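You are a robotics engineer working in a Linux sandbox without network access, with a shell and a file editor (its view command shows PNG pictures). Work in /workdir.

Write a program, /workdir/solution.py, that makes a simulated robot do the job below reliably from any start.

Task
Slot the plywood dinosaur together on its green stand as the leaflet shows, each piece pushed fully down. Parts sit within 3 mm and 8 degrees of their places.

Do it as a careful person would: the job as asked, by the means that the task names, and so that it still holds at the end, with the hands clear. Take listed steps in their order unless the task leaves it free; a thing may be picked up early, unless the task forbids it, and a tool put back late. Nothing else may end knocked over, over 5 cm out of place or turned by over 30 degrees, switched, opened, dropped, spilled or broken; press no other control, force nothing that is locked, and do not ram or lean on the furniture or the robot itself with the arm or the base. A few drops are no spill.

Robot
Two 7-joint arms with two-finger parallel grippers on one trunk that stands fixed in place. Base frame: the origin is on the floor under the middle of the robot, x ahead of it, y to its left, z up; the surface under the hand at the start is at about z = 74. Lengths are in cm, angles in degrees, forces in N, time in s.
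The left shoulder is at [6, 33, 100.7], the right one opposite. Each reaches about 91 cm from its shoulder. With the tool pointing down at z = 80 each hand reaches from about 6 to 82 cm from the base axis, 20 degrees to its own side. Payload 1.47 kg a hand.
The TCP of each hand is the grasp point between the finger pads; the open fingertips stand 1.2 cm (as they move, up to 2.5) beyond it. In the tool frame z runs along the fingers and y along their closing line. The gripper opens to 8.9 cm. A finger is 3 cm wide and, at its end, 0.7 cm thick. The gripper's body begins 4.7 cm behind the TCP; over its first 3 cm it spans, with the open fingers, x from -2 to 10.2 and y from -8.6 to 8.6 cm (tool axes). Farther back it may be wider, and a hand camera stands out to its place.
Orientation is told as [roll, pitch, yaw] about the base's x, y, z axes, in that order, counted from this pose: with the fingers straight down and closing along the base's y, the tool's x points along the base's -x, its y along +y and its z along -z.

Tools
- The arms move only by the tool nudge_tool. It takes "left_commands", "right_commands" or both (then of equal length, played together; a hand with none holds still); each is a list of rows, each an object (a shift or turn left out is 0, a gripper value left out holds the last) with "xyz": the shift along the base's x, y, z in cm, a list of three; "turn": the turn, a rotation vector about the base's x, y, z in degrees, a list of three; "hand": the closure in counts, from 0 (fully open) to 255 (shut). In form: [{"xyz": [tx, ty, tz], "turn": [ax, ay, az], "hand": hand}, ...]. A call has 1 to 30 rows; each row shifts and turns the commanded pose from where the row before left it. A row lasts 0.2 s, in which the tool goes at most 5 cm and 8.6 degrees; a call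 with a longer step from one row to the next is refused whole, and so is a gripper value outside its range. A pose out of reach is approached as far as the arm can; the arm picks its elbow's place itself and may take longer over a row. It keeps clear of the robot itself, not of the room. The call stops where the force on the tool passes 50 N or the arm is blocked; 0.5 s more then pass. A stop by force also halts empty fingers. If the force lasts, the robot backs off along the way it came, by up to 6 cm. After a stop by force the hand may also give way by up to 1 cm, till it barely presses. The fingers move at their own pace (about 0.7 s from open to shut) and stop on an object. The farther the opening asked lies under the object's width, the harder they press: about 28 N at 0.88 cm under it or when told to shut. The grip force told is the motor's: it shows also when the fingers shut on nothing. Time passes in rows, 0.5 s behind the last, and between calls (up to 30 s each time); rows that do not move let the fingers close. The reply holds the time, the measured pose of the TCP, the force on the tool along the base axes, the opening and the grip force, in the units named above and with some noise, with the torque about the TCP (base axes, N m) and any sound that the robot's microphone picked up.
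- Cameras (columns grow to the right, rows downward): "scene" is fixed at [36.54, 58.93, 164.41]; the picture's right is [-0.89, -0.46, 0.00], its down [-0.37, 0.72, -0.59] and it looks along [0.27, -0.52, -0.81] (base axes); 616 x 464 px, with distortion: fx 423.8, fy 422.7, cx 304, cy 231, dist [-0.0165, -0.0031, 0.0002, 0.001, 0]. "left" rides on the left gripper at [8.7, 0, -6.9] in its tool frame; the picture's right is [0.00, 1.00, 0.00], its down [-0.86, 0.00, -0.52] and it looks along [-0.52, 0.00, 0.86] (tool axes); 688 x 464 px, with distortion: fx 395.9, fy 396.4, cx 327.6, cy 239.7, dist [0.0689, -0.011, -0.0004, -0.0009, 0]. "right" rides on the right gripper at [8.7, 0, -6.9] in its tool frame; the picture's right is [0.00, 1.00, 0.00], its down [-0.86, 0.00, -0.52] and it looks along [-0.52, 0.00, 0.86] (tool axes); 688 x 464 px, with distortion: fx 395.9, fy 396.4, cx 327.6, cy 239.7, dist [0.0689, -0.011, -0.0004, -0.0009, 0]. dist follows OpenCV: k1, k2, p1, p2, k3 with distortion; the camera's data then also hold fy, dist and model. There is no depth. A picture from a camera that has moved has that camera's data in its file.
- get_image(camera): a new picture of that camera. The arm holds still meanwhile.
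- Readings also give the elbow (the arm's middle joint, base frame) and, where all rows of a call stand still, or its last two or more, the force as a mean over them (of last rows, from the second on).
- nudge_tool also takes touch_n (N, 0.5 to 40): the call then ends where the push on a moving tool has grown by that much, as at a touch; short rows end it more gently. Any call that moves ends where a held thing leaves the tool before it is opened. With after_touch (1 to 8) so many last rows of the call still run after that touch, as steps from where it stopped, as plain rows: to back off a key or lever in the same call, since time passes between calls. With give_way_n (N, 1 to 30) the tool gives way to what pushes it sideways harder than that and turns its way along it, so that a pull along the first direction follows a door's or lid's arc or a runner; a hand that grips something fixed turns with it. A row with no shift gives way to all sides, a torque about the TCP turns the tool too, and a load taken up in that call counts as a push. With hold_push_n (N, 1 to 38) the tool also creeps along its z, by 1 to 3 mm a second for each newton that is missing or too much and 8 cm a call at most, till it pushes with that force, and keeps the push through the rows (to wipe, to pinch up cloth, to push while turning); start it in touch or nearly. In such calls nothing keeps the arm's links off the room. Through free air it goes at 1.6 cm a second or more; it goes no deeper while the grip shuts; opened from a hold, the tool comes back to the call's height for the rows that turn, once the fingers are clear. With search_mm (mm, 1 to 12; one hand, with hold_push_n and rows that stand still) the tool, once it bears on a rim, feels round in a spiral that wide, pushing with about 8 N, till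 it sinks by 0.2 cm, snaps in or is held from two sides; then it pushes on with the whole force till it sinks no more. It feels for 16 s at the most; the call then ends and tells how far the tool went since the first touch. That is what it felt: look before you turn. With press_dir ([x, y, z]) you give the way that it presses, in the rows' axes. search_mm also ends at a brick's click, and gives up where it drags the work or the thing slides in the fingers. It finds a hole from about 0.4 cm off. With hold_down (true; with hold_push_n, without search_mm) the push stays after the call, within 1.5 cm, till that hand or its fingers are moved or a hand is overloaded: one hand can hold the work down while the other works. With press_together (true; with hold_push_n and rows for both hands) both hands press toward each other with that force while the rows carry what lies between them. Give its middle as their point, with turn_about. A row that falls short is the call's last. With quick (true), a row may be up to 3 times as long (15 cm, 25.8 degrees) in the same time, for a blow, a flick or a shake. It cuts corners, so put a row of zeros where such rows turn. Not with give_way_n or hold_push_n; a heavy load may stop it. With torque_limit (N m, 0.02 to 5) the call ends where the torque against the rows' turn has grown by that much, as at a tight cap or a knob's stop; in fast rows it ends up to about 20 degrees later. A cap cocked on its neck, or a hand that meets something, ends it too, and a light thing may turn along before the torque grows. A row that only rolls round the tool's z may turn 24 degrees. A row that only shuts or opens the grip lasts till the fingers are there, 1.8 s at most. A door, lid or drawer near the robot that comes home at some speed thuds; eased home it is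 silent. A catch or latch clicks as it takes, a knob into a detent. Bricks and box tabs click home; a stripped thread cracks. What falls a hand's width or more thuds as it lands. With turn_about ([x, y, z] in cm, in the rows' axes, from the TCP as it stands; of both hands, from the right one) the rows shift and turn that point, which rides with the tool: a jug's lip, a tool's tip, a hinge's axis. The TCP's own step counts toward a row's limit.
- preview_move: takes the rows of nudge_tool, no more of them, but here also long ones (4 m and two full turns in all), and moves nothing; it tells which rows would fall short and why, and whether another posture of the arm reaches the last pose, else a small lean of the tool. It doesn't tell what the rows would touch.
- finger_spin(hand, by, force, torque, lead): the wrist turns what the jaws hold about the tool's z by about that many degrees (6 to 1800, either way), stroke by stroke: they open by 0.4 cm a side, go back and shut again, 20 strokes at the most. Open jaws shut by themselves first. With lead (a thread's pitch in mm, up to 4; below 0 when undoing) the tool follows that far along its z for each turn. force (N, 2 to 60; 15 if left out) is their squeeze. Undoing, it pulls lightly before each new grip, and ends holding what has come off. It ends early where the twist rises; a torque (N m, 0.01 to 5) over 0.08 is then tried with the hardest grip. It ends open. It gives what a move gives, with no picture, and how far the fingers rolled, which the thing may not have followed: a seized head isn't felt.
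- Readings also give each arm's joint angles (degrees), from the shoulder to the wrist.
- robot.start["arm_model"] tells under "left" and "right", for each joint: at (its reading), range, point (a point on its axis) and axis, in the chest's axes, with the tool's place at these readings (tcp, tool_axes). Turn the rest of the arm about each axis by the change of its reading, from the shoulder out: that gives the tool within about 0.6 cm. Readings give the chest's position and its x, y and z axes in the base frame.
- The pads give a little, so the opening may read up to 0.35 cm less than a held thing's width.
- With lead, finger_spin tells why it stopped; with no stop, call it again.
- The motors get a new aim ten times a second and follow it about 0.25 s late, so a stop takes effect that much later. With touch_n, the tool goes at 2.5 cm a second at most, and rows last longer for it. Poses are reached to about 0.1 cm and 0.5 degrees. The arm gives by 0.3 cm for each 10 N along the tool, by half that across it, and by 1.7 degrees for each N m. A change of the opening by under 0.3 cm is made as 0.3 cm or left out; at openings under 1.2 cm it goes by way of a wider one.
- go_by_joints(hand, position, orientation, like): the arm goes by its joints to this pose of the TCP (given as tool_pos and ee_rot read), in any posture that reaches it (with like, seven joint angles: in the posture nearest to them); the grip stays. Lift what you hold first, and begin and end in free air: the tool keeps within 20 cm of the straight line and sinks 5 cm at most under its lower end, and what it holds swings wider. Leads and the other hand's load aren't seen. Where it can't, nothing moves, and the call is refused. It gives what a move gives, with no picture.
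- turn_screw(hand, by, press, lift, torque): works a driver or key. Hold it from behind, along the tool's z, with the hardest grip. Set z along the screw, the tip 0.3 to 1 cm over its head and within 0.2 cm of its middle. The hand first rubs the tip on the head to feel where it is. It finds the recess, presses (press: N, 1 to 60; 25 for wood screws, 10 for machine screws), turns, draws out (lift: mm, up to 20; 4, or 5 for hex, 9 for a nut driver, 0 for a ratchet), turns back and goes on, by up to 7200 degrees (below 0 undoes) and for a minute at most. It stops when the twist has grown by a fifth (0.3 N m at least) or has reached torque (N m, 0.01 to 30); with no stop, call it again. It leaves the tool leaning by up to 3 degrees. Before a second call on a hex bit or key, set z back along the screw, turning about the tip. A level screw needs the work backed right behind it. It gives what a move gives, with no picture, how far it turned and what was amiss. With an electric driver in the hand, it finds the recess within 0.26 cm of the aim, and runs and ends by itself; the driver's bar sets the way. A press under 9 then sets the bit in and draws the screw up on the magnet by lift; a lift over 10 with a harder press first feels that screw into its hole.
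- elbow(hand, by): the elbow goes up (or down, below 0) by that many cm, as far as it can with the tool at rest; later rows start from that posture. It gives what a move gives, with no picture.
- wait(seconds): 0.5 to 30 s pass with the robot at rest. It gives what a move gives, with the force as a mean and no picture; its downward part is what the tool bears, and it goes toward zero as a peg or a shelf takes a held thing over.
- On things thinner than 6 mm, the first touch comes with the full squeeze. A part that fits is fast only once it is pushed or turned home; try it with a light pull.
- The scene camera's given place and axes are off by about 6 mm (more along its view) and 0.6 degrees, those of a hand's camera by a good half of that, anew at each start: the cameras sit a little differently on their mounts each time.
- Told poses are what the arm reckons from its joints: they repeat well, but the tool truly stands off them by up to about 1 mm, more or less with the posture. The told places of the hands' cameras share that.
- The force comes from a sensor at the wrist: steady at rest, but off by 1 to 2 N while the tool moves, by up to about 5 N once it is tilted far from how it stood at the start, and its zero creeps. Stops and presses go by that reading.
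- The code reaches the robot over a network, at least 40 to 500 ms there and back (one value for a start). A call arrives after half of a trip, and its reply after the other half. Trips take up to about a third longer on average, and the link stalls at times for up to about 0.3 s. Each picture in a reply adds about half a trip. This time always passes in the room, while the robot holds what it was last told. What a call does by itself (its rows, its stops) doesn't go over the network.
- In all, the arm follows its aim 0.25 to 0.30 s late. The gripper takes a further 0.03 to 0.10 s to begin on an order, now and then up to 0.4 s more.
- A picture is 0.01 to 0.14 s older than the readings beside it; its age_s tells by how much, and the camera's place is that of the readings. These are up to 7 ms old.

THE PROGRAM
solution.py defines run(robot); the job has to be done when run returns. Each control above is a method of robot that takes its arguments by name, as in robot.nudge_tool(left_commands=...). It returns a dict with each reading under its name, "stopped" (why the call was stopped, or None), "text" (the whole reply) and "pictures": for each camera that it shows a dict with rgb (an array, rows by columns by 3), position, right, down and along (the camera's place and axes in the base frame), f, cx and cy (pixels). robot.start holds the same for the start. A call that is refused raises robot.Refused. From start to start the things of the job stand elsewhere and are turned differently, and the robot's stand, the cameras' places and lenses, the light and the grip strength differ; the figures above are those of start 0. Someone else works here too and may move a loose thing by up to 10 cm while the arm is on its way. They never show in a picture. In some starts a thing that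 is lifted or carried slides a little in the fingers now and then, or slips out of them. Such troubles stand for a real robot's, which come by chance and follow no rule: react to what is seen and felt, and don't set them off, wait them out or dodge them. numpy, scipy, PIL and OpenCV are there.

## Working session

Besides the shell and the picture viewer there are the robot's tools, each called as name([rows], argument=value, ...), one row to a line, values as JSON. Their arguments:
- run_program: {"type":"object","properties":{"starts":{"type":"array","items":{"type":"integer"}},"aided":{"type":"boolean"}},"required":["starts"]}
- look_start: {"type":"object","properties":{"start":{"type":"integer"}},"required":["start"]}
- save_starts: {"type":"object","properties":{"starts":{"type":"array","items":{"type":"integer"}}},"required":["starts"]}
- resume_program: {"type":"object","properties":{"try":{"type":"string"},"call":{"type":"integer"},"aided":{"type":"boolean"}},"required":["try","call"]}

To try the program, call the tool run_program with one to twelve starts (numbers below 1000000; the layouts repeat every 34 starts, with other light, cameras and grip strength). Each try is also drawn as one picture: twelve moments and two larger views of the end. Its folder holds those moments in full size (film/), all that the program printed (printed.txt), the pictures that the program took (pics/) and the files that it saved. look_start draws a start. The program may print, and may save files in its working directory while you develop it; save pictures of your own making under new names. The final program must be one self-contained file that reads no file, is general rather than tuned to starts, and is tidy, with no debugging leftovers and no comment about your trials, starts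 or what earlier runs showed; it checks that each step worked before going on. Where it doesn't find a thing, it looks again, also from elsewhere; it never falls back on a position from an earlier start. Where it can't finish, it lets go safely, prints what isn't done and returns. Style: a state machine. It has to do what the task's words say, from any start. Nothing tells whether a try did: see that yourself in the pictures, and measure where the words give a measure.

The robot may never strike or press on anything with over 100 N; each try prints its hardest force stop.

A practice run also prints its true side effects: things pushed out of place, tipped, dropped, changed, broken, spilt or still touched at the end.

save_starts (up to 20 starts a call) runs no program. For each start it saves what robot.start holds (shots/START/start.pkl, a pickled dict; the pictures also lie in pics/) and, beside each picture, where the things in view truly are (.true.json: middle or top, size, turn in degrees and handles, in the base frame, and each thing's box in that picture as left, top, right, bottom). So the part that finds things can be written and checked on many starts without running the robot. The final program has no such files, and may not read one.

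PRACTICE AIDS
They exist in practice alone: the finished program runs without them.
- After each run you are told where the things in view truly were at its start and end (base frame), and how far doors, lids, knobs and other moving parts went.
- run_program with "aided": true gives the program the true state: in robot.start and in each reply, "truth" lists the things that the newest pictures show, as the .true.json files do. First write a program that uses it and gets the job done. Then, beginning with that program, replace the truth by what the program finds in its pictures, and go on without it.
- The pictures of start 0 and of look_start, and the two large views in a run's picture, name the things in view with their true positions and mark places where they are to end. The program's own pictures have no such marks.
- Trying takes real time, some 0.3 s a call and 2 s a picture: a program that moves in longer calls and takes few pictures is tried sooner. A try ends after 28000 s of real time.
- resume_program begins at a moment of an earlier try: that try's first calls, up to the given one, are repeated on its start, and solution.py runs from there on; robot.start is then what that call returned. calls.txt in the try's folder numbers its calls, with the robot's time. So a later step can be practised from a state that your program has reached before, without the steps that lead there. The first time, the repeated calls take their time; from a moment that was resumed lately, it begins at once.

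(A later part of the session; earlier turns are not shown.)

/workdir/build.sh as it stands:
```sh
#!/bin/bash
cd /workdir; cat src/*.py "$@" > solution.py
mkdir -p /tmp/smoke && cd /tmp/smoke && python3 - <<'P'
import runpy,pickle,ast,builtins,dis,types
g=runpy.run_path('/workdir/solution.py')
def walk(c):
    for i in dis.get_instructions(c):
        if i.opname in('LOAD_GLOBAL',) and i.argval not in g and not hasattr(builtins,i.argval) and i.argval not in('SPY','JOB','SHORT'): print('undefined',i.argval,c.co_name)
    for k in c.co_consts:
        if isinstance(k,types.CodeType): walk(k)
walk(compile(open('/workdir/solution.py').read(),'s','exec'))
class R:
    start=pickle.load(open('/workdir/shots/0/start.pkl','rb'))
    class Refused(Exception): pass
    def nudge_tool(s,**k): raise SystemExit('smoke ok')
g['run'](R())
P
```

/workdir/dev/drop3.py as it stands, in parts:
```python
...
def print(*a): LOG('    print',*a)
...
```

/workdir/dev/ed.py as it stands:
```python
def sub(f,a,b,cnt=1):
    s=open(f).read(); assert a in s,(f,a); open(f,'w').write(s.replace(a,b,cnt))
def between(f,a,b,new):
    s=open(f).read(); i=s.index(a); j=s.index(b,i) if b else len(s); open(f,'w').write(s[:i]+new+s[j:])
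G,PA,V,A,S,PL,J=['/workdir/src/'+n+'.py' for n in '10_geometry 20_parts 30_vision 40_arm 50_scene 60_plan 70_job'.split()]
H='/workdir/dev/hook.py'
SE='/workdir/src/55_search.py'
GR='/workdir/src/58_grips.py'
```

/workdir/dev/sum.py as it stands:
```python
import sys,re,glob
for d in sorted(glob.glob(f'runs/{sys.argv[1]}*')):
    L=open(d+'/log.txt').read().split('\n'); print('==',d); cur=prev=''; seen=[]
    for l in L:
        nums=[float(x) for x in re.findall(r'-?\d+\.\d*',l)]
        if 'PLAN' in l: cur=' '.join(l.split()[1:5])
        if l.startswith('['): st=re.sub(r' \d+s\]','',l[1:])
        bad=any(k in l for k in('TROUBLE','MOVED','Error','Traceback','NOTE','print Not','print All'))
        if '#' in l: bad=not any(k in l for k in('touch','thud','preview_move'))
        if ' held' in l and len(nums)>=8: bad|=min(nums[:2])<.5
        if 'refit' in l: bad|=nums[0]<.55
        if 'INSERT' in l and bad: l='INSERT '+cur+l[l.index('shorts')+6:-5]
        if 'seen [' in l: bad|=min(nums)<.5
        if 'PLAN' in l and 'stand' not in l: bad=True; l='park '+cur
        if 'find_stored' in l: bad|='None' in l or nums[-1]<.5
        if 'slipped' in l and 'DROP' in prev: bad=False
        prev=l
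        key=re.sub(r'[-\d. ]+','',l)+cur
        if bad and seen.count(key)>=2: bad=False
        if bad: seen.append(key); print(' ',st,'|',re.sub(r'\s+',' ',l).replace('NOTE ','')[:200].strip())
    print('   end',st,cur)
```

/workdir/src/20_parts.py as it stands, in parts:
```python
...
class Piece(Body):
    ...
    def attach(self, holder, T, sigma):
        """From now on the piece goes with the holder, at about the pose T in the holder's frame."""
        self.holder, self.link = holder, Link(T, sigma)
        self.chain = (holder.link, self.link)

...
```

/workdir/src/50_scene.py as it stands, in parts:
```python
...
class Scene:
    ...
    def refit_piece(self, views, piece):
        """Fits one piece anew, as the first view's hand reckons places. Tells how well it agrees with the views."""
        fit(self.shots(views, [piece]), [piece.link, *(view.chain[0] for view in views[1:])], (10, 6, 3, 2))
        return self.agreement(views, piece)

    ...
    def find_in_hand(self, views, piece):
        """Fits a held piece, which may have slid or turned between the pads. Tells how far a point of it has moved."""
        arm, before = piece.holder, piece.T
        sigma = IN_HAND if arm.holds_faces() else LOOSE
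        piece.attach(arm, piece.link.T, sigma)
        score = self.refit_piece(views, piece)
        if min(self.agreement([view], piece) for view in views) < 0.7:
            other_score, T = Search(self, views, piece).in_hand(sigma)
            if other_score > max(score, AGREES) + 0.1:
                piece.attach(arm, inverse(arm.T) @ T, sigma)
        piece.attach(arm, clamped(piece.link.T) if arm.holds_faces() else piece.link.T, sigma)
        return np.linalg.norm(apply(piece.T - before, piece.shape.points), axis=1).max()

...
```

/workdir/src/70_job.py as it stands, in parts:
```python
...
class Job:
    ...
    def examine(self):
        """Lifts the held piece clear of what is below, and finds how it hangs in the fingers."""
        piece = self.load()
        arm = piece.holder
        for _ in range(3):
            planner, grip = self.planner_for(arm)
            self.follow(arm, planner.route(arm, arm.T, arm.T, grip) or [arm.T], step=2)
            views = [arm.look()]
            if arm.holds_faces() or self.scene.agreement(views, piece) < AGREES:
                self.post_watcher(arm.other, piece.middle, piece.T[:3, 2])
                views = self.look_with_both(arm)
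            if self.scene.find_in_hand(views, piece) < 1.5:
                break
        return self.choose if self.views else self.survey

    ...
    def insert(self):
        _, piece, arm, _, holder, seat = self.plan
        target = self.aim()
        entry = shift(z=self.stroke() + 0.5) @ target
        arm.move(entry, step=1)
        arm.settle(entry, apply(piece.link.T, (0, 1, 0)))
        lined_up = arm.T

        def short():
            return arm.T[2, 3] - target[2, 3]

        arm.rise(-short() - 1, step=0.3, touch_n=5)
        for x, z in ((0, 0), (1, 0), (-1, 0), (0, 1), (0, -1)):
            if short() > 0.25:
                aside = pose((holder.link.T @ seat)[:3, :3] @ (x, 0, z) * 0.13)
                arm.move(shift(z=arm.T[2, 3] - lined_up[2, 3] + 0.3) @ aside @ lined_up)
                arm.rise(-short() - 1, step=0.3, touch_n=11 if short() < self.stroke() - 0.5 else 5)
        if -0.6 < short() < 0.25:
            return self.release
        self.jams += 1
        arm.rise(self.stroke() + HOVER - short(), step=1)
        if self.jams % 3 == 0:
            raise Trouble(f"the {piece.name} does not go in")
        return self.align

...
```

```bash
cd /workdir; python3 dev/sum.py 024 | grep -v park | cut -c1-150 | head -70
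```

```text
== runs/024_start349
  120 align | slid backbone 1.2 err 0.1
  172 align | slid red rib 1.3 err 0.1
  251 align | # refused go_by_joints it found no way there; nothing moved [ 32. 8. 103.]
  308 align | in_hand search 0.56 vs [(0.7), (0.86)]
  336 align | in_hand search 0.69 vs [(0.65), (0.9)]
  457 align | slid frill 0.7 err 0.1
   end 482 report frill left stand cost
== runs/024_start350
  116 carry | # refused go_by_joints it found no way there; nothing moved [ 67. 19. 103.]
  116 carry | # refused go_by_joints it found no way there; nothing moved [ 67. 19. 103.]
   end 461 report frill left stand cost
== runs/024_start354
  92 align | in_hand search 0.63 vs [(0.82), (0.46)]
  92 align | slid hind legs 1.4 err 1.0
  396 align | in_hand search 0.67 vs [(0.63), (0.88)]
  487 insert | INSERT horns left stand cost [1.97 2. 1.93 1.91 1.99 1.85]
   end 590 report frill left stand cost
== runs/024_start355
  116 carry | # refused go_by_joints it found no way there; nothing moved [ 69. 20. 103.]
  116 carry | # refused go_by_joints it found no way there; nothing moved [ 69. 20. 103.]
  318 align | in_hand search 0.79 vs [(0.68), (0.88)]
   end 487 report frill left stand cost
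== runs/024_start362
  284 align | in_hand search 0.64 vs [(0.67), (0.9)]
  457 align | refit_piece ['462_right', '463_left'] [(0.53), (0.84)] [ 0.03 -0.02 0.01 0.16 0.01 0.24]
  457 align | in_hand search 0.26 vs [(0.53), (0.84)]
   end 511 report frill right stand cost
== runs/024_start372
   end 521 report frill left stand cost
```

```bash
cd /workdir && grep -A9 "^\[92 " runs/024_start354/log.txt | cut -c1-200; grep -B7 -A9 "^\[487 " runs/024_start354/log.txt | cut -c1-200; grep mounts runs/024_start354/log.txt | cut -c1-130; grep -h INSERT runs/02[234]*/log.txt | sed 's/.*INSERT //; s/\[.*shorts//' | awk '{n=gsub(/[0-9]\./,"&"); c[$1]++; if(n>1) m[$1]++; if(n>3) k[$1]++} END{for(p in c) print p,c[p],m[p]+0,k[p]+0}'; ls runs/024_start354/ov_48* runs/024_start354/ov_09*
```

```text
[92 181s] align
    refit ['098_right', '099_left'] stand 0.93 [ 0.01 -0.01  0.08  0.01  0.    0.02] ('cam', ([-0.04, -0.05, -0.03,  0.02, -0.02,  0.  ]))
    refit_piece ['098_right', '099_left'] [(0.82), (0.46)] [-0.14 -1.18  0.    0.27 -0.08 -1.96]
    NOTE in_hand search 0.63 vs [(0.82), (0.46)]
    NOTE slid hind legs 1.4 err 1.0
    refit ['098_right', '099_left'] stand 0.93 [-0.   -0.    0.08  0.01 -0.    0.  ] ('cam', ([-0.03, -0.05, -0.05,  0.02, -0.02,  0.01]))
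      held [(0.84), (0.7)] [ 0.04 -0.82 -0.01  0.3   0.19  2.25]
[99 189s] insert
    INSERT hind legs [-0.08  0.03 -0.    0.03  0.12 -0.11] shorts [0.03] 
[102 197s] release
[477 812s] carry
    refit ['481_left'] stand 0.88 [ 0.02 -0.   -0.03 -0.01  0.01 -0.06]
[481 816s] align
    refit ['486_left', '487_right'] stand 0.93 [ 0.03  0.03 -0.05  0.    0.02 -0.01] ('cam', ([-0.12, -0.02,  0.02,  0.  , -0.1 ,  0.07]))
    refit_piece ['486_left', '487_right'] [(0.86), (0.89)] [ 0.16  0.07  0.02  0.08 -0.06  0.84]
    refit ['486_left', '487_right'] stand 0.93 [ 0.   -0.   -0.05  0.01  0.02  0.  ] ('cam', ([-0.11, -0.01,  0.03, -0.  , -0.1 ,  0.08]))
      held [(0.86), (0.9)] [-0.04 -0.03  0.02  0.11 -0.1  -0.09]
[487 824s] insert
    INSERT horns [-0.22  7.03 -0.07  0.09 -0.21 -0.06] shorts [1.97 2.   1.93 1.91 1.99 1.85] NOTE
[501 849s] align
    refit ['505_left', '506_right'] stand 0.91 [-0.02 -0.01 -0.05 -0.04  0.   -0.09] ('cam', ([-0.15, -0.03, -0.02,  0.02, -0.12,  0.06]))
    refit_piece ['505_left', '506_right'] [(0.84), (0.78)] [-0.14 -0.21  0.    0.   -0.   -2.53]
    refit ['505_left', '506_right'] stand 0.92 [-0.    0.   -0.05 -0.04  0.    0.  ] ('cam', ([-0.15, -0.03, -0.02,  0.02, -0.12,  0.06]))
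      held [(0.87), (0.78)] [-0.22 -0.06  0.02  0.14 -0.08 -1.15]
[506 853s] insert
    INSERT horns [ 0.03 -0.2   0.03 -0.35 -0.11  0.4 ] shorts [-0.21] 
[511 865s] release
    mounts [([-0.02,  0.05, -0.78,  0.17, -0.12,  0.17]), ([ 0.11,  0.25, -0.11, -0.36, -0.17, -0.47])] [([ 68.48,  15.54, -88.63]
orange 14 3 0
backbone 14 0 0
frill 18 0 0
front 16 1 0
purple 12 0 0
red 18 0 0
yellow 19 1 0
hind 16 1 0
pink 13 0 0
horns 16 2 1
blue 16 1 0
green 18 1 0
teal 14 7 0
runs/024_start354/ov_092_right.jpg
runs/024_start354/ov_098_right.jpg
runs/024_start354/ov_099_left.jpg
runs/024_start354/ov_481_left.jpg
runs/024_start354/ov_486_left.jpg
runs/024_start354/ov_487_right.jpg
```

```bash
cd /workdir && python3 - <<'P'
import cv2,numpy as np
def c(f,x,y,w=200,h=200,k=2):
    im=cv2.imread('runs/024_start354/'+f); return cv2.resize(im[y:y+h,x:x+w],None,fx=k,fy=k,interpolation=cv2.INTER_CUBIC)
im=cv2.imread('runs/024_start354/ov_099_left.jpg'); H,W=im.shape[:2]; print(im.shape)
cv2.imwrite('view/a.png',np.hstack([c('ov_099_left.jpg',W//2-125,H//2-200,250,250,1.6),c('ov_486_left.jpg',W//2-200,H//2-220,400,400,1),c('ov_487_right.jpg',W//2-100,H//2-110)]))
P
grep -h -B1 -A1 "insert$" runs/02[234]*/log.txt | grep -B2 "INSERT teal" | grep INSERT | cut -c11-100;  grep -h "INSERT horns" runs/02[234]*/log.txt | cut -c11-100
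```

```text
(580, 860, 3)
 teal rib [ 0.    0.05  0.13 -0.41  0.21 -0.16] shorts [0.05] 
 teal rib [ 0.01 -0.   -0.01 -0.11 -0.07  0.2 ] shorts [ 1.38  1.34 -0.  ] NOTE
 teal rib [ 0.01  0.02  0.05 -0.2   0.05 -0.06] shorts [1.36 0.02] 
 teal rib [ 0.01  0.05 -0.07  0.02 -0.13  0.04] shorts [1.38 0.05] 
 teal rib [ 0.05  0.05  0.06  0.02 -0.02  0.01] shorts [1.41 0.05] 
 teal rib [ 0.11 -0.    0.04  0.11 -0.11  0.25] shorts [ 1.4  -0.01] 
 teal rib [ 0.04  0.03  0.    0.07 -0.4   0.13] shorts [0.03] 
 teal rib [-0.01  0.05 -0.08  0.05 -0.06  0.02] shorts [1.39 0.05] 
 teal rib [-0.01  0.    0.01  0.34 -0.05 -0.12] shorts [1.4 0. ] 
 teal rib [-0.03  0.06 -0.09  0.07  0.09  0.11] shorts [0.06] 
 teal rib [ 0.02  0.04 -0.06  0.1   0.13  0.31] shorts [0.03] 
 teal rib [-0.02  0.06 -0.06 -0.22 -0.03  0.14] shorts [0.06] 
 teal rib [-0.03  0.05  0.1   0.14  0.2  -0.01] shorts [0.05] 
 teal rib [ 0.02  0.03  0.05 -0.09 -0.   -0.15] shorts [0.03] 
 horns [ 0.05 -0.16 -0.02  0.11  0.24  0.19] shorts [-0.17] 
 horns [-0.16 -0.33  0.    0.17 -0.15 -0.45] shorts [ 1.59 -0.33] 
 horns [-0.01 -0.23  0.08 -0.23  0.01 -0.31] shorts [-0.22] 
 horns [ 0.08 -0.15 -0.03  0.26 -0.01  0.36] shorts [-0.16] 
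 horns [-0.03  0.14  0.   -0.3  -0.01 -0.06] shorts [0.14] 
 horns [-0.1  -0.24 -0.04 -0.14 -0.06 -0.38] shorts [-0.25] 
 horns [-0.01  0.06  0.    0.22 -0.01  0.02] shorts [0.06] 
 horns [ 0.14 -0.22  0.05  0.36 -0.25  0.25] shorts [-0.23] 
 horns [-0.08 -0.18  0.07 -0.12 -0.3  -0.08] shorts [-0.18] 
 horns [-0.14 -0.23  0.03  0.12 -0.22  0.04] shorts [-0.23] 
 horns [-0.22  7.03 -0.07  0.09 -0.21 -0.06] shorts [1.97 2.   1.93 1.91 1.99 1.85] NOTE
 horns [ 0.03 -0.2   0.03 -0.35 -0.11  0.4 ] shorts [-0.21] 
 horns [-0.18 -0.07 -0.02 -0.15 -0.09 -0.18] shorts [-0.07] 
 horns [-0.07  0.09 -0.01 -0.16 -0.07 -0.27] shorts [0.08] 
 horns [-0.07 -0.18 -0.04 -0.    0.23 -0.3 ] shorts [-0.19] 
 horns [ 0.05 -0.11  0.01 -0.07 -0.02  0.09] shorts [-0.12] 
```

View /workdir/view/a.png

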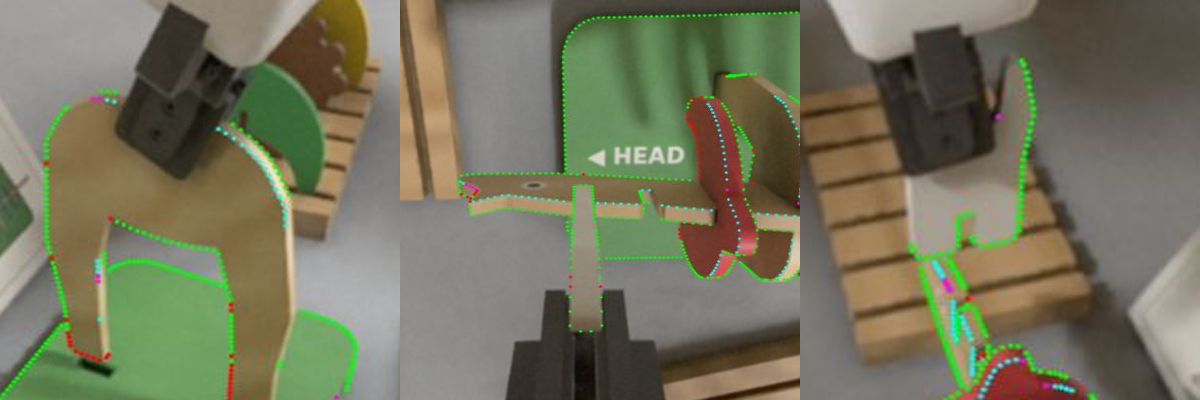

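```bash
cd /workdir && python3 - <<'P'
exec(open('dev/ed.py').read())
sub(S,"""        piece.attach(arm, piece.link.T, sigma)
        score = self.refit_piece(views, piece)
""","""        for _ in range(3):
            piece.attach(arm, piece.link.T, sigma)
            score = self.refit_piece(views, piece)
""")
sub(J,"(0, 1), (0, -1)):","(0, 1), (0, -1), (2, 0), (-2, 0)):")
P
rm -rf src_v3; cp -r src src_v3; ./build.sh dev/hook.py dev/drop3.py
```

```text
smoke ok
```

run_program(starts=[342,343,351,356,359,360], aided=true)

```text
start 342: the program ran to its end; ended at 1460 s after 518 calls; force stops 0; side effects: dino hind legs on the floor; picture: runs/025_start342/film.png
truly, at the start (base frame, cm): dinosaur stand middle [57.1, 14.5, 75.3], turned -75.0 degrees; dinosaur backbone middle [35.2, 11.8, 78.8], turned -90.0 degrees; front legs piece middle [59.1, 47.5, 82.1], turned -67.0 degrees; hind legs piece middle [60.8, -15.9, 82.2], turned -89.0 degrees; dinosaur rib middle [61.8, 41.1, 79.6], turned -67.0 degrees; dinosaur rib middle [57.7, 50.8, 80.3], turned -67.0 degrees; dinosaur rib middle [60.9, -22.9, 80.7], turned -89.0 degrees; dinosaur rib middle [60.6, -8.9, 80.5], turned -89.0 degrees; dinosaur rib middle [60.5, 44.3, 80.0], turned -67.0 degrees; dinosaur rib middle [61.0, -26.4, 79.1], turned -89.0 degrees; dinosaur rib middle [55.0, 57.2, 78.6], turned -67.0 degrees; dinosaur rib middle [60.7, -12.4, 78.1], turned -89.0 degrees; neck frill middle [60.9, -19.4, 79.0], turned -89.0 degrees; horns piece middle [56.3, 54.0, 78.8], turned -67.0 degrees; grooved batten middle [35.2, 11.6, 75.1], turned -90.0 degrees; slotted parts block middle [60.8, -17.6, 75.1], turned -89.0 degrees
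truly, at the end (base frame, cm): dinosaur stand middle [57.1, 14.5, 75.3], turned -75.0 degrees; dinosaur backbone middle [35.2, 11.8, 78.8], turned -90.0 degrees; front legs piece middle [55.4, 20.9, 82.1], turned -75.0 degrees; hind legs piece middle [21.7, -9.5, 3.2], turned 67.0 degrees; dinosaur rib middle [61.8, 41.1, 79.6], turned -67.0 degrees; dinosaur rib middle [57.7, 50.8, 80.3], turned -67.0 degrees; dinosaur rib middle [60.9, -22.9, 80.7], turned -89.0 degrees; dinosaur rib middle [60.6, -8.9, 80.5], turned -89.0 degrees; dinosaur rib middle [60.5, 44.3, 80.0], turned -67.0 degrees; dinosaur rib middle [61.0, -26.4, 79.1], turned -89.0 degrees; dinosaur rib middle [55.0, 57.2, 78.6], turned -67.0 degrees; dinosaur rib middle [60.7, -12.4, 78.1], turned -89.0 degrees; neck frill middle [60.9, -19.4, 79.0], turned -89.0 degrees; horns piece middle [56.3, 54.0, 78.8], turned -67.0 degrees; slotted parts block middle [58.4, 49.2, 75.1], turned -67.0 degrees

start 343: the program ran to its end; ended at 2669 s after 1269 calls; force stops 0; side effects: none; picture: runs/025_start343/film.png
truly, at the start (base frame, cm): dinosaur stand middle [72.8, 30.7, 75.3], turned -107.0 degrees; dinosaur backbone middle [52.0, 21.7, 78.8], turned -80.0 degrees; front legs piece middle [70.6, 60.4, 82.1], turned -82.0 degrees; hind legs piece middle [69.7, 1.2, 82.2], turned -94.0 degrees; dinosaur rib middle [71.6, 53.5, 79.6], turned -82.0 degrees; dinosaur rib middle [70.1, 63.9, 80.3], turned -82.0 degrees; dinosaur rib middle [69.2, -5.8, 80.7], turned -94.0 degrees; dinosaur rib middle [70.1, 8.2, 80.5], turned -94.0 degrees; dinosaur rib middle [71.1, 56.9, 80.0], turned -82.0 degrees; dinosaur rib middle [69.0, -9.3, 79.1], turned -94.0 degrees;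 dinosaur rib middle [69.1, 70.8, 78.6], turned -82.0 degrees; dinosaur rib middle [69.9, 4.7, 78.1], turned -94.0 degrees; neck frill middle [69.4, -2.3, 79.0], turned -94.0 degrees; horns piece middle [69.5, 67.3, 78.8], turned -82.0 degrees; grooved batten middle [52.0, 21.5, 75.1], turned -80.0 degrees; slotted parts block middle [69.5, -0.6, 75.1], turned -94.0 degrees
truly, at the end (base frame, cm): dinosaur stand middle [72.8, 30.7, 75.3], turned -107.0 degrees; dinosaur backbone middle [72.9, 30.8, 87.2], turned -107.0 degrees; front legs piece middle [74.7, 37.0, 82.1], turned -107.0 degrees; hind legs piece middle [70.7, 23.6, 82.2], turned -107.0 degrees; dinosaur rib middle [75.5, 39.7, 86.9], turned -107.0 degrees; dinosaur rib middle [73.9, 34.3, 87.7], turned -107.0 degrees; dinosaur rib middle [73.1, 31.6, 87.8], turned -107.0 degrees; dinosaur rib middle [72.3, 28.9, 87.8], turned -107.0 degrees; dinosaur rib middle [71.5, 26.2, 88.1], turned 73.0 degrees; dinosaur rib middle [69.9, 20.9, 87.1], turned -107.0 degrees; dinosaur rib middle [69.1, 18.2, 86.1], turned -107.0 degrees; dinosaur rib middle [68.2, 15.5, 85.2], turned -107.0 degrees; neck frill middle [76.3, 42.4, 88.6], turned -107.0 degrees; horns piece middle [77.1, 45.0, 88.0], turned 73.0 degrees; slotted parts block middle [70.4, 62.2, 75.1], turned -82.0 degrees

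start 351: the program ran to its end; ended at 2704 s after 1171 calls; force stops 0; side effects: none; picture: runs/025_start351/film.png
truly, at the start (base frame, cm): dinosaur stand middle [60.0, 15.5, 75.3], turned -99.0 degrees; dinosaur backbone middle [43.1, 14.6, 78.8], turned -96.0 degrees; front legs piece middle [58.6, 45.0, 82.1], turned -94.0 degrees; hind legs piece middle [60.7, -17.1, 82.2], turned -101.0 degrees; dinosaur rib middle [58.1, 38.0, 79.6], turned -94.0 degrees; dinosaur rib middle [58.9, 48.5, 80.3], turned -94.0 degrees; dinosaur rib middle [59.3, -24.0, 80.7], turned -101.0 degrees; dinosaur rib middle [62.0, -10.2, 80.5], turned -101.0 degrees; dinosaur rib middle [58.4, 41.5, 80.0], turned -94.0 degrees; dinosaur rib middle [58.7, -27.4, 79.1], turned -101.0 degrees; dinosaur rib middle [59.4, 55.4, 78.6], turned -94.0 degrees; dinosaur rib middle [61.3, -13.7, 78.1], turned -101.0 degrees; neck frill middle [60.0, -20.6, 79.0], turned -101.0 degrees; horns piece middle [59.0, 52.0, 78.8], turned -94.0 degrees; grooved batten middle [43.1, 14.4, 75.1], turned -96.0 degrees; slotted parts block middle [60.3, -18.8, 75.1], turned -101.0 degrees
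truly, at the end (base frame, cm): dinosaur stand middle [60.0, 15.5, 75.3], turned -99.0 degrees; dinosaur backbone middle [60.1, 15.7, 87.2], turned -99.0 degrees; front legs piece middle [61.1, 22.0, 82.1], turned 81.0 degrees; hind legs piece middle [58.8, 8.2, 82.2], turned -99.0 degrees; dinosaur rib middle [62.7, 30.2, 81.1], turned -96.0 degrees; dinosaur rib middle [60.7, 19.3, 87.7], turned -99.0 degrees; dinosaur rib middle [60.2, 16.5, 87.8], turned -99.0 degrees; dinosaur rib middle [59.7, 13.7, 87.8], turned -99.0 degrees; dinosaur rib middle [59.3, 11.0, 88.1], turned -99.0 degrees; dinosaur rib middle [58.4, 5.5, 87.1], turned -99.0 degrees; dinosaur rib middle [57.9, 2.7, 86.1], turned -99.0 degrees; dinosaur rib middle [57.5, -0.1, 85.2], turned -99.0 degrees; neck frill middle [62.0, 27.6, 88.6], turned 81.0 degrees; slotted parts block middle [58.8, 46.7, 75.1], turned -94.0 degrees

start 356: the program ran to its end; ended at 2270 s after 1262 calls; force stops 0; side effects: none; picture: runs/025_start356/film.png
truly, at the start (base frame, cm): dinosaur stand middle [57.2, 30.8, 75.3], turned -85.0 degrees; dinosaur backbone middle [42.5, 40.6, 78.8], turned -86.0 degrees; front legs piece middle [68.3, 60.1, 82.1], turned -74.0 degrees; hind legs piece middle [68.3, 0.9, 82.2], turned -98.0 degrees; dinosaur rib middle [70.2, 53.4, 79.6], turned -74.0 degrees; dinosaur rib middle [67.3, 63.5, 80.3], turned -74.0 degrees; dinosaur rib middle [67.3, -6.0, 80.7], turned -98.0 degrees; dinosaur rib middle [69.3, 7.9, 80.5], turned -98.0 degrees; dinosaur rib middle [69.2, 56.8, 80.0], turned -74.0 degrees; dinosaur rib middle [66.8, -9.5, 79.1], turned -98.0 degrees; dinosaur rib middle [65.4, 70.2, 78.6], turned -74.0 degrees; dinosaur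 rib middle [68.8, 4.4, 78.1], turned -98.0 degrees; neck frill middle [67.8, -2.5, 79.0], turned -98.0 degrees; horns piece middle [66.3, 66.8, 78.8], turned -74.0 degrees; grooved batten middle [42.5, 40.5, 75.1], turned -86.0 degrees; slotted parts block middle [68.1, -0.8, 75.1], turned -98.0 degrees
truly, at the end (base frame, cm): dinosaur stand middle [57.2, 30.8, 75.3], turned -85.0 degrees; dinosaur backbone middle [57.2, 31.0, 87.2], turned -85.0 degrees; front legs piece middle [56.7, 37.4, 82.1], turned -85.0 degrees; hind legs piece middle [57.8, 23.4, 82.2], turned -85.0 degrees; dinosaur rib middle [89.0, 63.2, 74.3], turned -160.0 degrees; dinosaur rib middle [57.0, 34.6, 87.7], turned -86.0 degrees; dinosaur rib middle [57.2, 31.8, 87.8], turned -86.0 degrees; dinosaur rib middle [57.4, 29.0, 87.8], turned -86.0 degrees; dinosaur rib middle [57.6, 26.2, 88.1], turned -86.0 degrees; dinosaur rib middle [58.0, 20.6, 87.1], turned -85.0 degrees; dinosaur rib middle [58.3, 17.8, 86.1], turned -86.0 degrees; dinosaur rib middle [58.5, 15.1, 85.2], turned 95.0 degrees; neck frill middle [56.3, 43.0, 88.6], turned -85.0 degrees; horns piece middle [55.1, 55.8, 76.2], turned -77.0 degrees; slotted parts block middle [67.8, 61.8, 75.1], turned -74.0 degrees; grooved batten middle [42.5, 40.5, 75.1], turned -86.0 degrees

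start 359: the program ran to its end; ended at 1915 s after 1086 calls; force stops 0; side effects: none; picture: runs/025_start359/film.png
truly, at the start (base frame, cm): dinosaur stand middle [65.0, 10.7, 75.3], turned -96.0 degrees; dinosaur backbone middle [45.6, 17.1, 78.8], turned -94.0 degrees; front legs piece middle [66.1, 41.0, 82.1], turned -76.0 degrees; hind legs piece middle [63.6, -21.9, 82.2], turned -72.0 degrees; dinosaur rib middle [67.8, 34.2, 79.6], turned -76.0 degrees; dinosaur rib middle [65.3, 44.4, 80.3], turned -76.0 degrees; dinosaur rib middle [65.8, -28.6, 80.7], turned -72.0 degrees; dinosaur rib middle [61.5, -15.3, 80.5], turned -72.0 degrees; dinosaur rib middle [67.0, 37.6, 80.0], turned -76.0 degrees; dinosaur rib middle [66.9, -31.9, 79.1], turned -72.0 degrees; dinosaur rib middle [63.7, 51.3, 78.6], turned -76.0 degrees; dinosaur rib middle [62.6, -18.6, 78.1], turned -72.0 degrees; neck frill middle [64.7, -25.3, 79.0], turned -72.0 degrees; horns piece middle [64.4, 47.8, 78.8], turned -76.0 degrees; grooved batten middle [45.6, 16.9, 75.1], turned -94.0 degrees; slotted parts block middle [64.2, -23.6, 75.1], turned -72.0 degrees
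truly, at the end (base frame, cm): dinosaur stand middle [65.0, 10.7, 75.3], turned -96.0 degrees; dinosaur backbone middle [65.0, 10.9, 87.2], turned -96.0 degrees; front legs piece middle [65.7, 17.3, 82.1], turned -96.0 degrees; hind legs piece middle [64.2, 3.4, 82.2], turned -96.0 degrees; dinosaur rib middle [66.0, 20.1, 86.9], turned 84.0 degrees; dinosaur rib middle [65.4, 14.5, 87.7], turned -96.0 degrees; dinosaur rib middle [65.1, 11.8, 87.8], turned -96.0 degrees; dinosaur rib middle [64.8, 9.0, 87.8], turned 84.0 degrees; dinosaur rib middle [64.5, 6.2, 88.1], turned -96.0 degrees; dinosaur rib middle [63.9, 0.6, 87.1], turned -96.0 degrees; dinosaur rib middle [63.6, -2.2, 86.1], turned -96.0 degrees; dinosaur rib middle [63.3, -4.9, 85.2], turned -96.0 degrees; neck frill middle [66.4, 22.9, 88.6], turned 84.0 degrees; horns piece middle [66.6, 25.7, 88.0], turned -96.0 degrees; slotted parts block middle [65.7, 42.7, 75.1], turned -76.0 degrees

start 360: the program ran to its end; ended at 2190 s after 1208 calls; force stops 0; side effects: none; picture: runs/025_start360/film.png
truly, at the start (base frame, cm): dinosaur stand middle [63.3, 24.6, 75.3], turned -85.0 degrees; dinosaur backbone middle [40.5, 31.1, 78.8], turned -85.0 degrees; front legs piece middle [62.6, 56.2, 82.1], turned -64.0 degrees; hind legs piece middle [62.3, -4.7, 82.2], turned -68.0 degrees; dinosaur rib middle [65.7, 49.9, 79.6], turned -64.0 degrees; dinosaur rib middle [61.0, 59.4, 80.3], turned -64.0 degrees; dinosaur rib middle [64.9, -11.2, 80.7], turned -68.0 degrees; dinosaur rib middle [59.8, 1.8, 80.5], turned -68.0 degrees; dinosaur rib middle [64.1, 53.1, 80.0], turned -64.0 degrees; dinosaur rib middle [66.2, -14.5, 79.1], turned -68.0 degrees; dinosaur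 rib middle [58.0, 65.6, 78.6], turned -64.0 degrees; dinosaur rib middle [61.0, -1.5, 78.1], turned -68.0 degrees; neck frill middle [63.6, -8.0, 79.0], turned -68.0 degrees; horns piece middle [59.4, 62.5, 78.8], turned -64.0 degrees; grooved batten middle [40.5, 31.0, 75.1], turned -85.0 degrees; slotted parts block middle [63.0, -6.4, 75.1], turned -68.0 degrees
truly, at the end (base frame, cm): dinosaur stand middle [63.3, 24.6, 75.3], turned -85.0 degrees; dinosaur backbone middle [63.4, 24.8, 87.2], turned -85.0 degrees; front legs piece middle [62.8, 31.2, 82.1], turned -85.0 degrees; hind legs piece middle [64.0, 17.3, 82.2], turned -85.0 degrees; dinosaur rib middle [62.6, 34.0, 86.9], turned -85.0 degrees; dinosaur rib middle [63.1, 28.4, 87.7], turned -85.0 degrees; dinosaur rib middle [63.3, 25.6, 87.8], turned 95.0 degrees; dinosaur rib middle [63.5, 22.8, 87.8], turned 95.0 degrees; dinosaur rib middle [69.5, 34.9, 76.9], turned -156.0 degrees; dinosaur rib middle [64.2, 14.5, 87.1], turned -85.0 degrees; dinosaur rib middle [64.5, 11.7, 86.1], turned -85.0 degrees; dinosaur rib middle [64.7, 8.9, 85.2], turned -85.0 degrees; neck frill middle [62.4, 36.8, 88.6], turned -85.0 degrees; horns piece middle [62.2, 39.6, 88.0], turned 95.0 degrees; slotted parts block middle [61.8, 57.8, 75.1], turned -64.0 degrees; grooved batten middle [40.5, 31.0, 75.1], turned -85.0 degrees
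```

```bash
cd /workdir; python3 dev/sum.py 025 | cut -c1-130 | grep -v "in_hand search\|refused\|refit_piece" | head -150
```

```text
== runs/025_start342
  17 take_stock | find_stored teal rib None
  17 take_stock | find_stored purple rib None
  42 search | found teal rib block [60. 44. 80.] tilt 0 err 0.1
  49 search | TROUBLE the purple rib was not found
  101 search | TROUBLE the purple rib was not found
  263 set_down | GAVE UP purple rib
  302 carry | DROP hind legs
  302 carry | TROUBLE the piece slipped out of the right hand
  351 search | TROUBLE the hind legs was not found
  404 search | TROUBLE the hind legs was not found
  518 report | print Not mounted: hind legs, backbone, orange rib, red rib, teal rib, green rib, yellow rib, pink rib, blue rib, h
   end 518 report hind legs right stand
== runs/025_start343
  87 carry | DROP hind legs
  87 carry | TROUBLE the piece slipped out of the left hand
  140 search | found hind legs table [60. 17. 80.] tilt 98 err 0.1
  147 gather | took l w0.6 at [2.6 9.8] dir [-1. 0. 0.] lean 8
  164 hand_over | took r w0.6 at [ 0.2 11.8] dir [ 0.3 -0.9 0. ] lean 59
  180 choose_seat | park hind legs right block
  222 insert | INSERT hind legs left stand [0.49 0.47 0.49 0.48 0.46 0.45 0.57 0.41]
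  264 carry | DROP backbone
  264 carry | TROUBLE the piece slipped out of the left hand
  318 search | found backbone table [62. 29. 77.] tilt 73 err 0.2
  325 gather | took l w4.7 at [-3.6 5.3] dir [ 0. 0. -1.] lean 18
  338 examine | slid backbone 0.7 err 0.2
  343 hand_over | took r w0.6 at [-0.1 5. ] dir [-0.3 -1. -0. ] lean 41
  361 choose_seat | park backbone right batten cost
  387 carry | # 390 nudge_tool stopped in row 6 (left hand): the held thing left the tool; the commanded pose is now the measured 
  387 carry | TROUBLE the piece slipped out of the left hand
  441 search | found backbone table [61. 25. 77.] tilt 78 err 0.2
  448 gather | took l w4.7 at [-3.6 5.3] dir [-0. -0. -1.] lean 13
  466 hand_over | took r w0.6 at [-0.1 5. ] dir [-0.3 -1. -0. ] lean 49
  482 choose_seat | park backbone right batten cost
  568 carry | DROP red rib
  568 carry | TROUBLE the piece slipped out of the left hand
  639 search | found red rib table [74. 45. 77.] tilt 90 err 0.0
  654 gather | took l w1.3 at [-3.2 0.2] dir [0. 0. 1.] lean 0
  671 hand_over | took r w0.6 at [-0.1 7.9] dir [-0.2 -1. -0. ] lean 58
  689 choose_seat | park red rib right batten
  745 carry | DROP teal rib
  745 carry | TROUBLE the piece slipped out of the left hand
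  815 search | found teal rib table [51. 45. 78.] tilt 130 err 0.1
  825 gather | took l w0.6 at [2.6 4.4] dir [-0.9 0.5 -0. ] lean 10
  843 hand_over | took r w0.6 at [-0.1 8.7] dir [-0.2 -1. -0. ] lean 60
  863 choose_seat | park teal rib right batten
  866 align | slid teal rib 0.8 err 0.1
  1055 carry | DROP horns
  1055 carry | TROUBLE the piece slipped out of the left hand
  1125 search | found horns table [60. 54. 74.] tilt 90 err 0.1
  1138 gather | took l w4.0 at [-0. 2.5] dir [ 0. 0. -1.] lean 0
  1157 hand_over | took r w0.6 at [-0.7 5.3] dir [ 0.2 -1. 0. ] lean 55
  1179 choose_seat | park horns right block cost
  1262 report | print All pieces are mounted.
   end 1262 report frill left stand cost
== runs/025_start351
  56 carry | DROP front legs
  56 carry | TROUBLE the piece slipped out of the left hand
  106 search | found front legs table [59. 18. 77.] tilt 90 err 0.1
  115 gather | took l w2.8 at [3.3 7.6] dir [ 0. -0. -1.] lean 0
  128 examine | slid front legs 0.8 err 0.1
  132 hand_over | took r w0.6 at [ 0.4 11.8] dir [ 0.7 -0.7 0. ] lean 43
  267 carry | DROP red rib
  267 carry | TROUBLE the piece slipped out of the left hand
  317 search | found red rib table [63. 30. 81.] tilt 157 err 0.0
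  324 gather | TROUBLE no hand can get at the red rib
  368 gather | TROUBLE no hand can get at the red rib
  453 set_down | GAVE UP red rib
  545 carry | DROP pink rib
  597 search | found pink rib block [ 61. -14. 78.] tilt 0 err 0.1
  667 carry | DROP blue rib
  667 carry | TROUBLE the piece slipped out of the right hand
  718 search | found blue rib table [ 73. -24. 77.] tilt 125 err 0.0
  731 gather | took r w0.6 at [-0.9 4. ] dir [ 1. 0.3 -0. ] lean 19
  752 hand_over | took l w0.6 at [-0.1 7.8] dir [-0.2 -1. -0. ] lean 52
  794 carry | DROP horns
  794 carry | TROUBLE the piece slipped out of the left hand
  845 search | TROUBLE the horns was not found
  903 search | TROUBLE the horns was not found
  1033 set_down | GAVE UP horns
  1045 carry | DROP frill
  1045 carry | TROUBLE the piece slipped out of the left hand
  1096 search | found frill table [ 65. -11. 77.] tilt 90 err 0.1
  1106 gather | took r w7.9 at [3.1 3.9] dir [ 0. -0. -1.] lean 0
  1126 hand_over | took l w0.6 at [-0.6 6. ] dir [ 0.2 -1. 0. ] lean 50
  1171 report | print All pieces are mounted.
   end 1171 report frill left stand cost
== runs/025_start356
  86 carry | DROP hind legs
  139 search | found hind legs block [68. 1. 82.] tilt 0 err 0.1
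  240 carry | DROP red rib
  240 carry | TROUBLE the piece slipped out of the left hand
  304 search | found red rib table [89. 63. 74.] tilt 90 err 0.1
  313 gather | TROUBLE no hand can get at the red rib
  368 gather | TROUBLE no hand can get at the red rib
  488 set_down | GAVE UP red rib
  496 carry | DROP teal rib
  496 carry | # 497 nudge_tool stopped in row 5 (left hand): the held thing left the tool; the commanded pose is now the measured 
  496 carry | TROUBLE the piece slipped out of the left hand
  560 search | found teal rib table [71. 57. 81.] tilt 1 err 0.1
  570 gather | took l w0.6 at [0.1 8.7] dir [ 0.3 -1. 0. ] lean 15
  588 choose_seat | park teal rib left block
  711 carry | DROP pink rib
  711 carry | TROUBLE the piece slipped out of the left hand
  775 search | found pink rib table [57. 6. 74.] tilt 90 err 0.0
  788 gather | took r w4.4 at [-0. 2.1] dir [ 0. 0. -1.] lean 0
  804 hand_over | took l w0.6 at [0.1 5.7] dir [ 0.2 -1. 0. ] lean 46
  856 insert | INSERT purple rib left stand [0.59 0.58 0.46 0.49 0.42 0.34 0.36 0.42]
  934 carry | DROP horns
  934 carry | TROUBLE the piece slipped out of the left hand
  998 search | TROUBLE the horns was not found
  1063 search | TROUBLE the horns was not found
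  1216 set_down | GAVE UP horns
  1229 align | slid frill 0.8 err 0.1
  1250 report | print All pieces are mounted.
   end 1250 report frill left stand cost
== runs/025_start359
  89 carry | DROP hind legs
  109 take_stock | seen [0.85 0.86 0.97 0.87 0.74 0.79 0.78 0.78 0.71 0.69 0.89 0.49]
  136 search | found hind legs block [ 64. -22. 82.] tilt 0 err 0.1
  168 choose | park red rib left block
  180 carry | DROP red rib
  180 carry | TROUBLE the piece slipped out of the left hand
  228 search | found red rib table [54. 26. 74.] tilt 90 err 0.0
  237 gather | took l w8.1 at [0.2 3.4] dir [ 0. 0. -1.] lean 0
  255 hand_over | took r w0.6 at [-0.1 7.9] dir [-0.2 -1. -0. ] lean 45
  272 choose_seat | park red rib right block
  342 choose | park red rib right batten
  385 align | slid red rib 0.7 err 0.1
  411 carry | DROP teal rib
  411 carry | TROUBLE the piece slipped out of the left hand
  460 search | found teal rib table [67. 32. 81.] tilt 2 err 0.1
  467 gather | took l w0.6 at [2.3 5.3] dir [-0.3 -1. -0. ] lean 15
  483 choose_seat | park teal rib left block
  539 carry | DROP green rib
  539 carry | TROUBLE the piece slipped out of the right hand
  542 withdraw | # 544 nudge_tool right hand out of reach, approached as far as the arm can: row 3 (row 3: the arm is stretched; s
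  589 search | found green rib table [61. 5. 81.] tilt 137 err 0.1
  596 gather | took r w0.6 at [-3.2 7.9] dir [0.9 0.5 0. ] lean 17
  615 hand_over | took l w0.6 at [ 0.1 10. ] dir [ 0.2 -1. 0. ] lean 53
  661 carry | DROP yellow rib
  661 carry | TROUBLE the piece slipped out of the right hand
  710 search | found yellow rib table [64. -6. 77.] tilt 88 err 0.0
  723 gather | took l w4.0 at [2.2 7.2] dir [-0.6 0.4 0.6] lean 50
  739 examine | slid yellow rib 0.9 err 0.0
  744 hand_over | took r w0.6 at [ 0.2 10.5] dir [ 0.5 -0.9 0. ] lean 72
  795 carry | DROP pink rib
  795 carry | TROUBLE the piece slipped out of the right hand
  844 search | found pink rib table [77. -7. 77.] tilt 0 err 0.1
  857 gather | took r w0.6 at [0.2 5. ] dir [ 0.3 -0.9 0. ] lean 20
```

```bash
cd /workdir && python3 - <<'P'
exec(open('dev/ed.py').read())
sub('dev/sum.py',"        prev=l\n","        if 'TILTED' not in l and '#' not in l: prev=l\n        if any(k in l for k in('in_hand search','refused','refit_piece','left the tool','DROP')) or l.startswith('park') or ('slid' in l and nums[-1]<.3) or ('took' in l and 'hand_over' in st): bad=False\n")
P
python3 dev/sum.py 025 | cut -c1-130 | sed -n '/844 search/,$p'; grep -E "find_stored|seen" runs/025_start342/log.txt | head -14 | cut -c1-100
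```

```text
  844 search | found pink rib table [77. -7. 77.] tilt 0 err 0.1
  857 gather | took r w0.6 at [0.2 5. ] dir [ 0.3 -0.9 0. ] lean 20
  1071 report | print All pieces are mounted.
   end 1071 report frill left stand cost
== runs/025_start360
  17 take_stock | find_stored purple rib ('block', ([57.94, 65.7 , 74.78]), (0.45))
  17 take_stock | seen [0.93 0.92 0.92 0.92 0.92 0.78 0.92 0.96 0.76 0.46 0.91 0.73 0.77]
  96 search | found front legs table [72. 47. 76.] tilt 103 err 0.1
  110 gather | took l w2.7 at [2.9 9.3] dir [-0.1 0.6 0.8] lean 22
  260 search | found green rib table [39. 8. 78.] tilt 136 err 0.0
  269 gather | took r w0.6 at [2.4 7.2] dir [0.3 1. 0. ] lean 28
  426 search | found red rib block [66. 50. 80.] tilt 1 err 0.2
  519 search | found teal rib table [69. 35. 77.] tilt 90 err 0.1
  530 gather | TROUBLE no hand can get at the teal rib
  573 gather | TROUBLE no hand can get at the teal rib
  659 set_down | GAVE UP teal rib
  741 search | found yellow rib table [ 66. -10. 81.] tilt 10 err 0.0
  750 gather | took r w0.6 at [ 0.1 10.1] dir [ 0.3 -1. 0. ] lean 7
  951 search | found horns table [59. 54. 76.] tilt 90 err 0.1
  962 gather | took l w4.0 at [-0. 3.4] dir [0. 0. 1.] lean 0
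  1101 search | found frill table [51. 30. 74.] tilt 90 err 0.0
  1118 gather | took l w6.5 at [-4.1 2.8] dir [-0. -0. -1.] lean 0
  1208 report | print All pieces are mounted.
   end 1208 report frill left stand cost
    find_stored backbone ('batten', ([35.11, 11.18, 74.87]), (0.91))
    find_stored hind legs ('block', ([ 60.78, -15.97,  74.85]), (0.87))
    find_stored front legs ('block', ([59.05, 47.55, 74.83]), (0.73))
    find_stored yellow rib ('block', ([ 60.92, -22.95,  74.85]), (0.94))
    find_stored green rib ('block', ([60.6 , -9.  , 74.82]), (0.83))
    find_stored orange rib ('block', ([57.71, 50.69, 74.79]), (0.88))
    find_stored teal rib None
    find_stored frill ('block', ([ 60.84, -19.47,  74.8 ]), (0.83))
    find_stored red rib ('block', ([61.74, 41.1 , 74.8 ]), (0.83))
    find_stored blue rib ('block', ([ 60.99, -26.45,  74.8 ]), (0.73))
    find_stored purple rib None
    find_stored horns ('block', ([56.23, 53.95, 74.76]), (0.81))
    find_stored pink rib ('block', ([ 60.69, -12.46,  74.78]), (0.65))
    seen [0.83 0.94 0.89 0.9  0.8  0.81 0.92 0.65 0.72 0.76 0.87]
```

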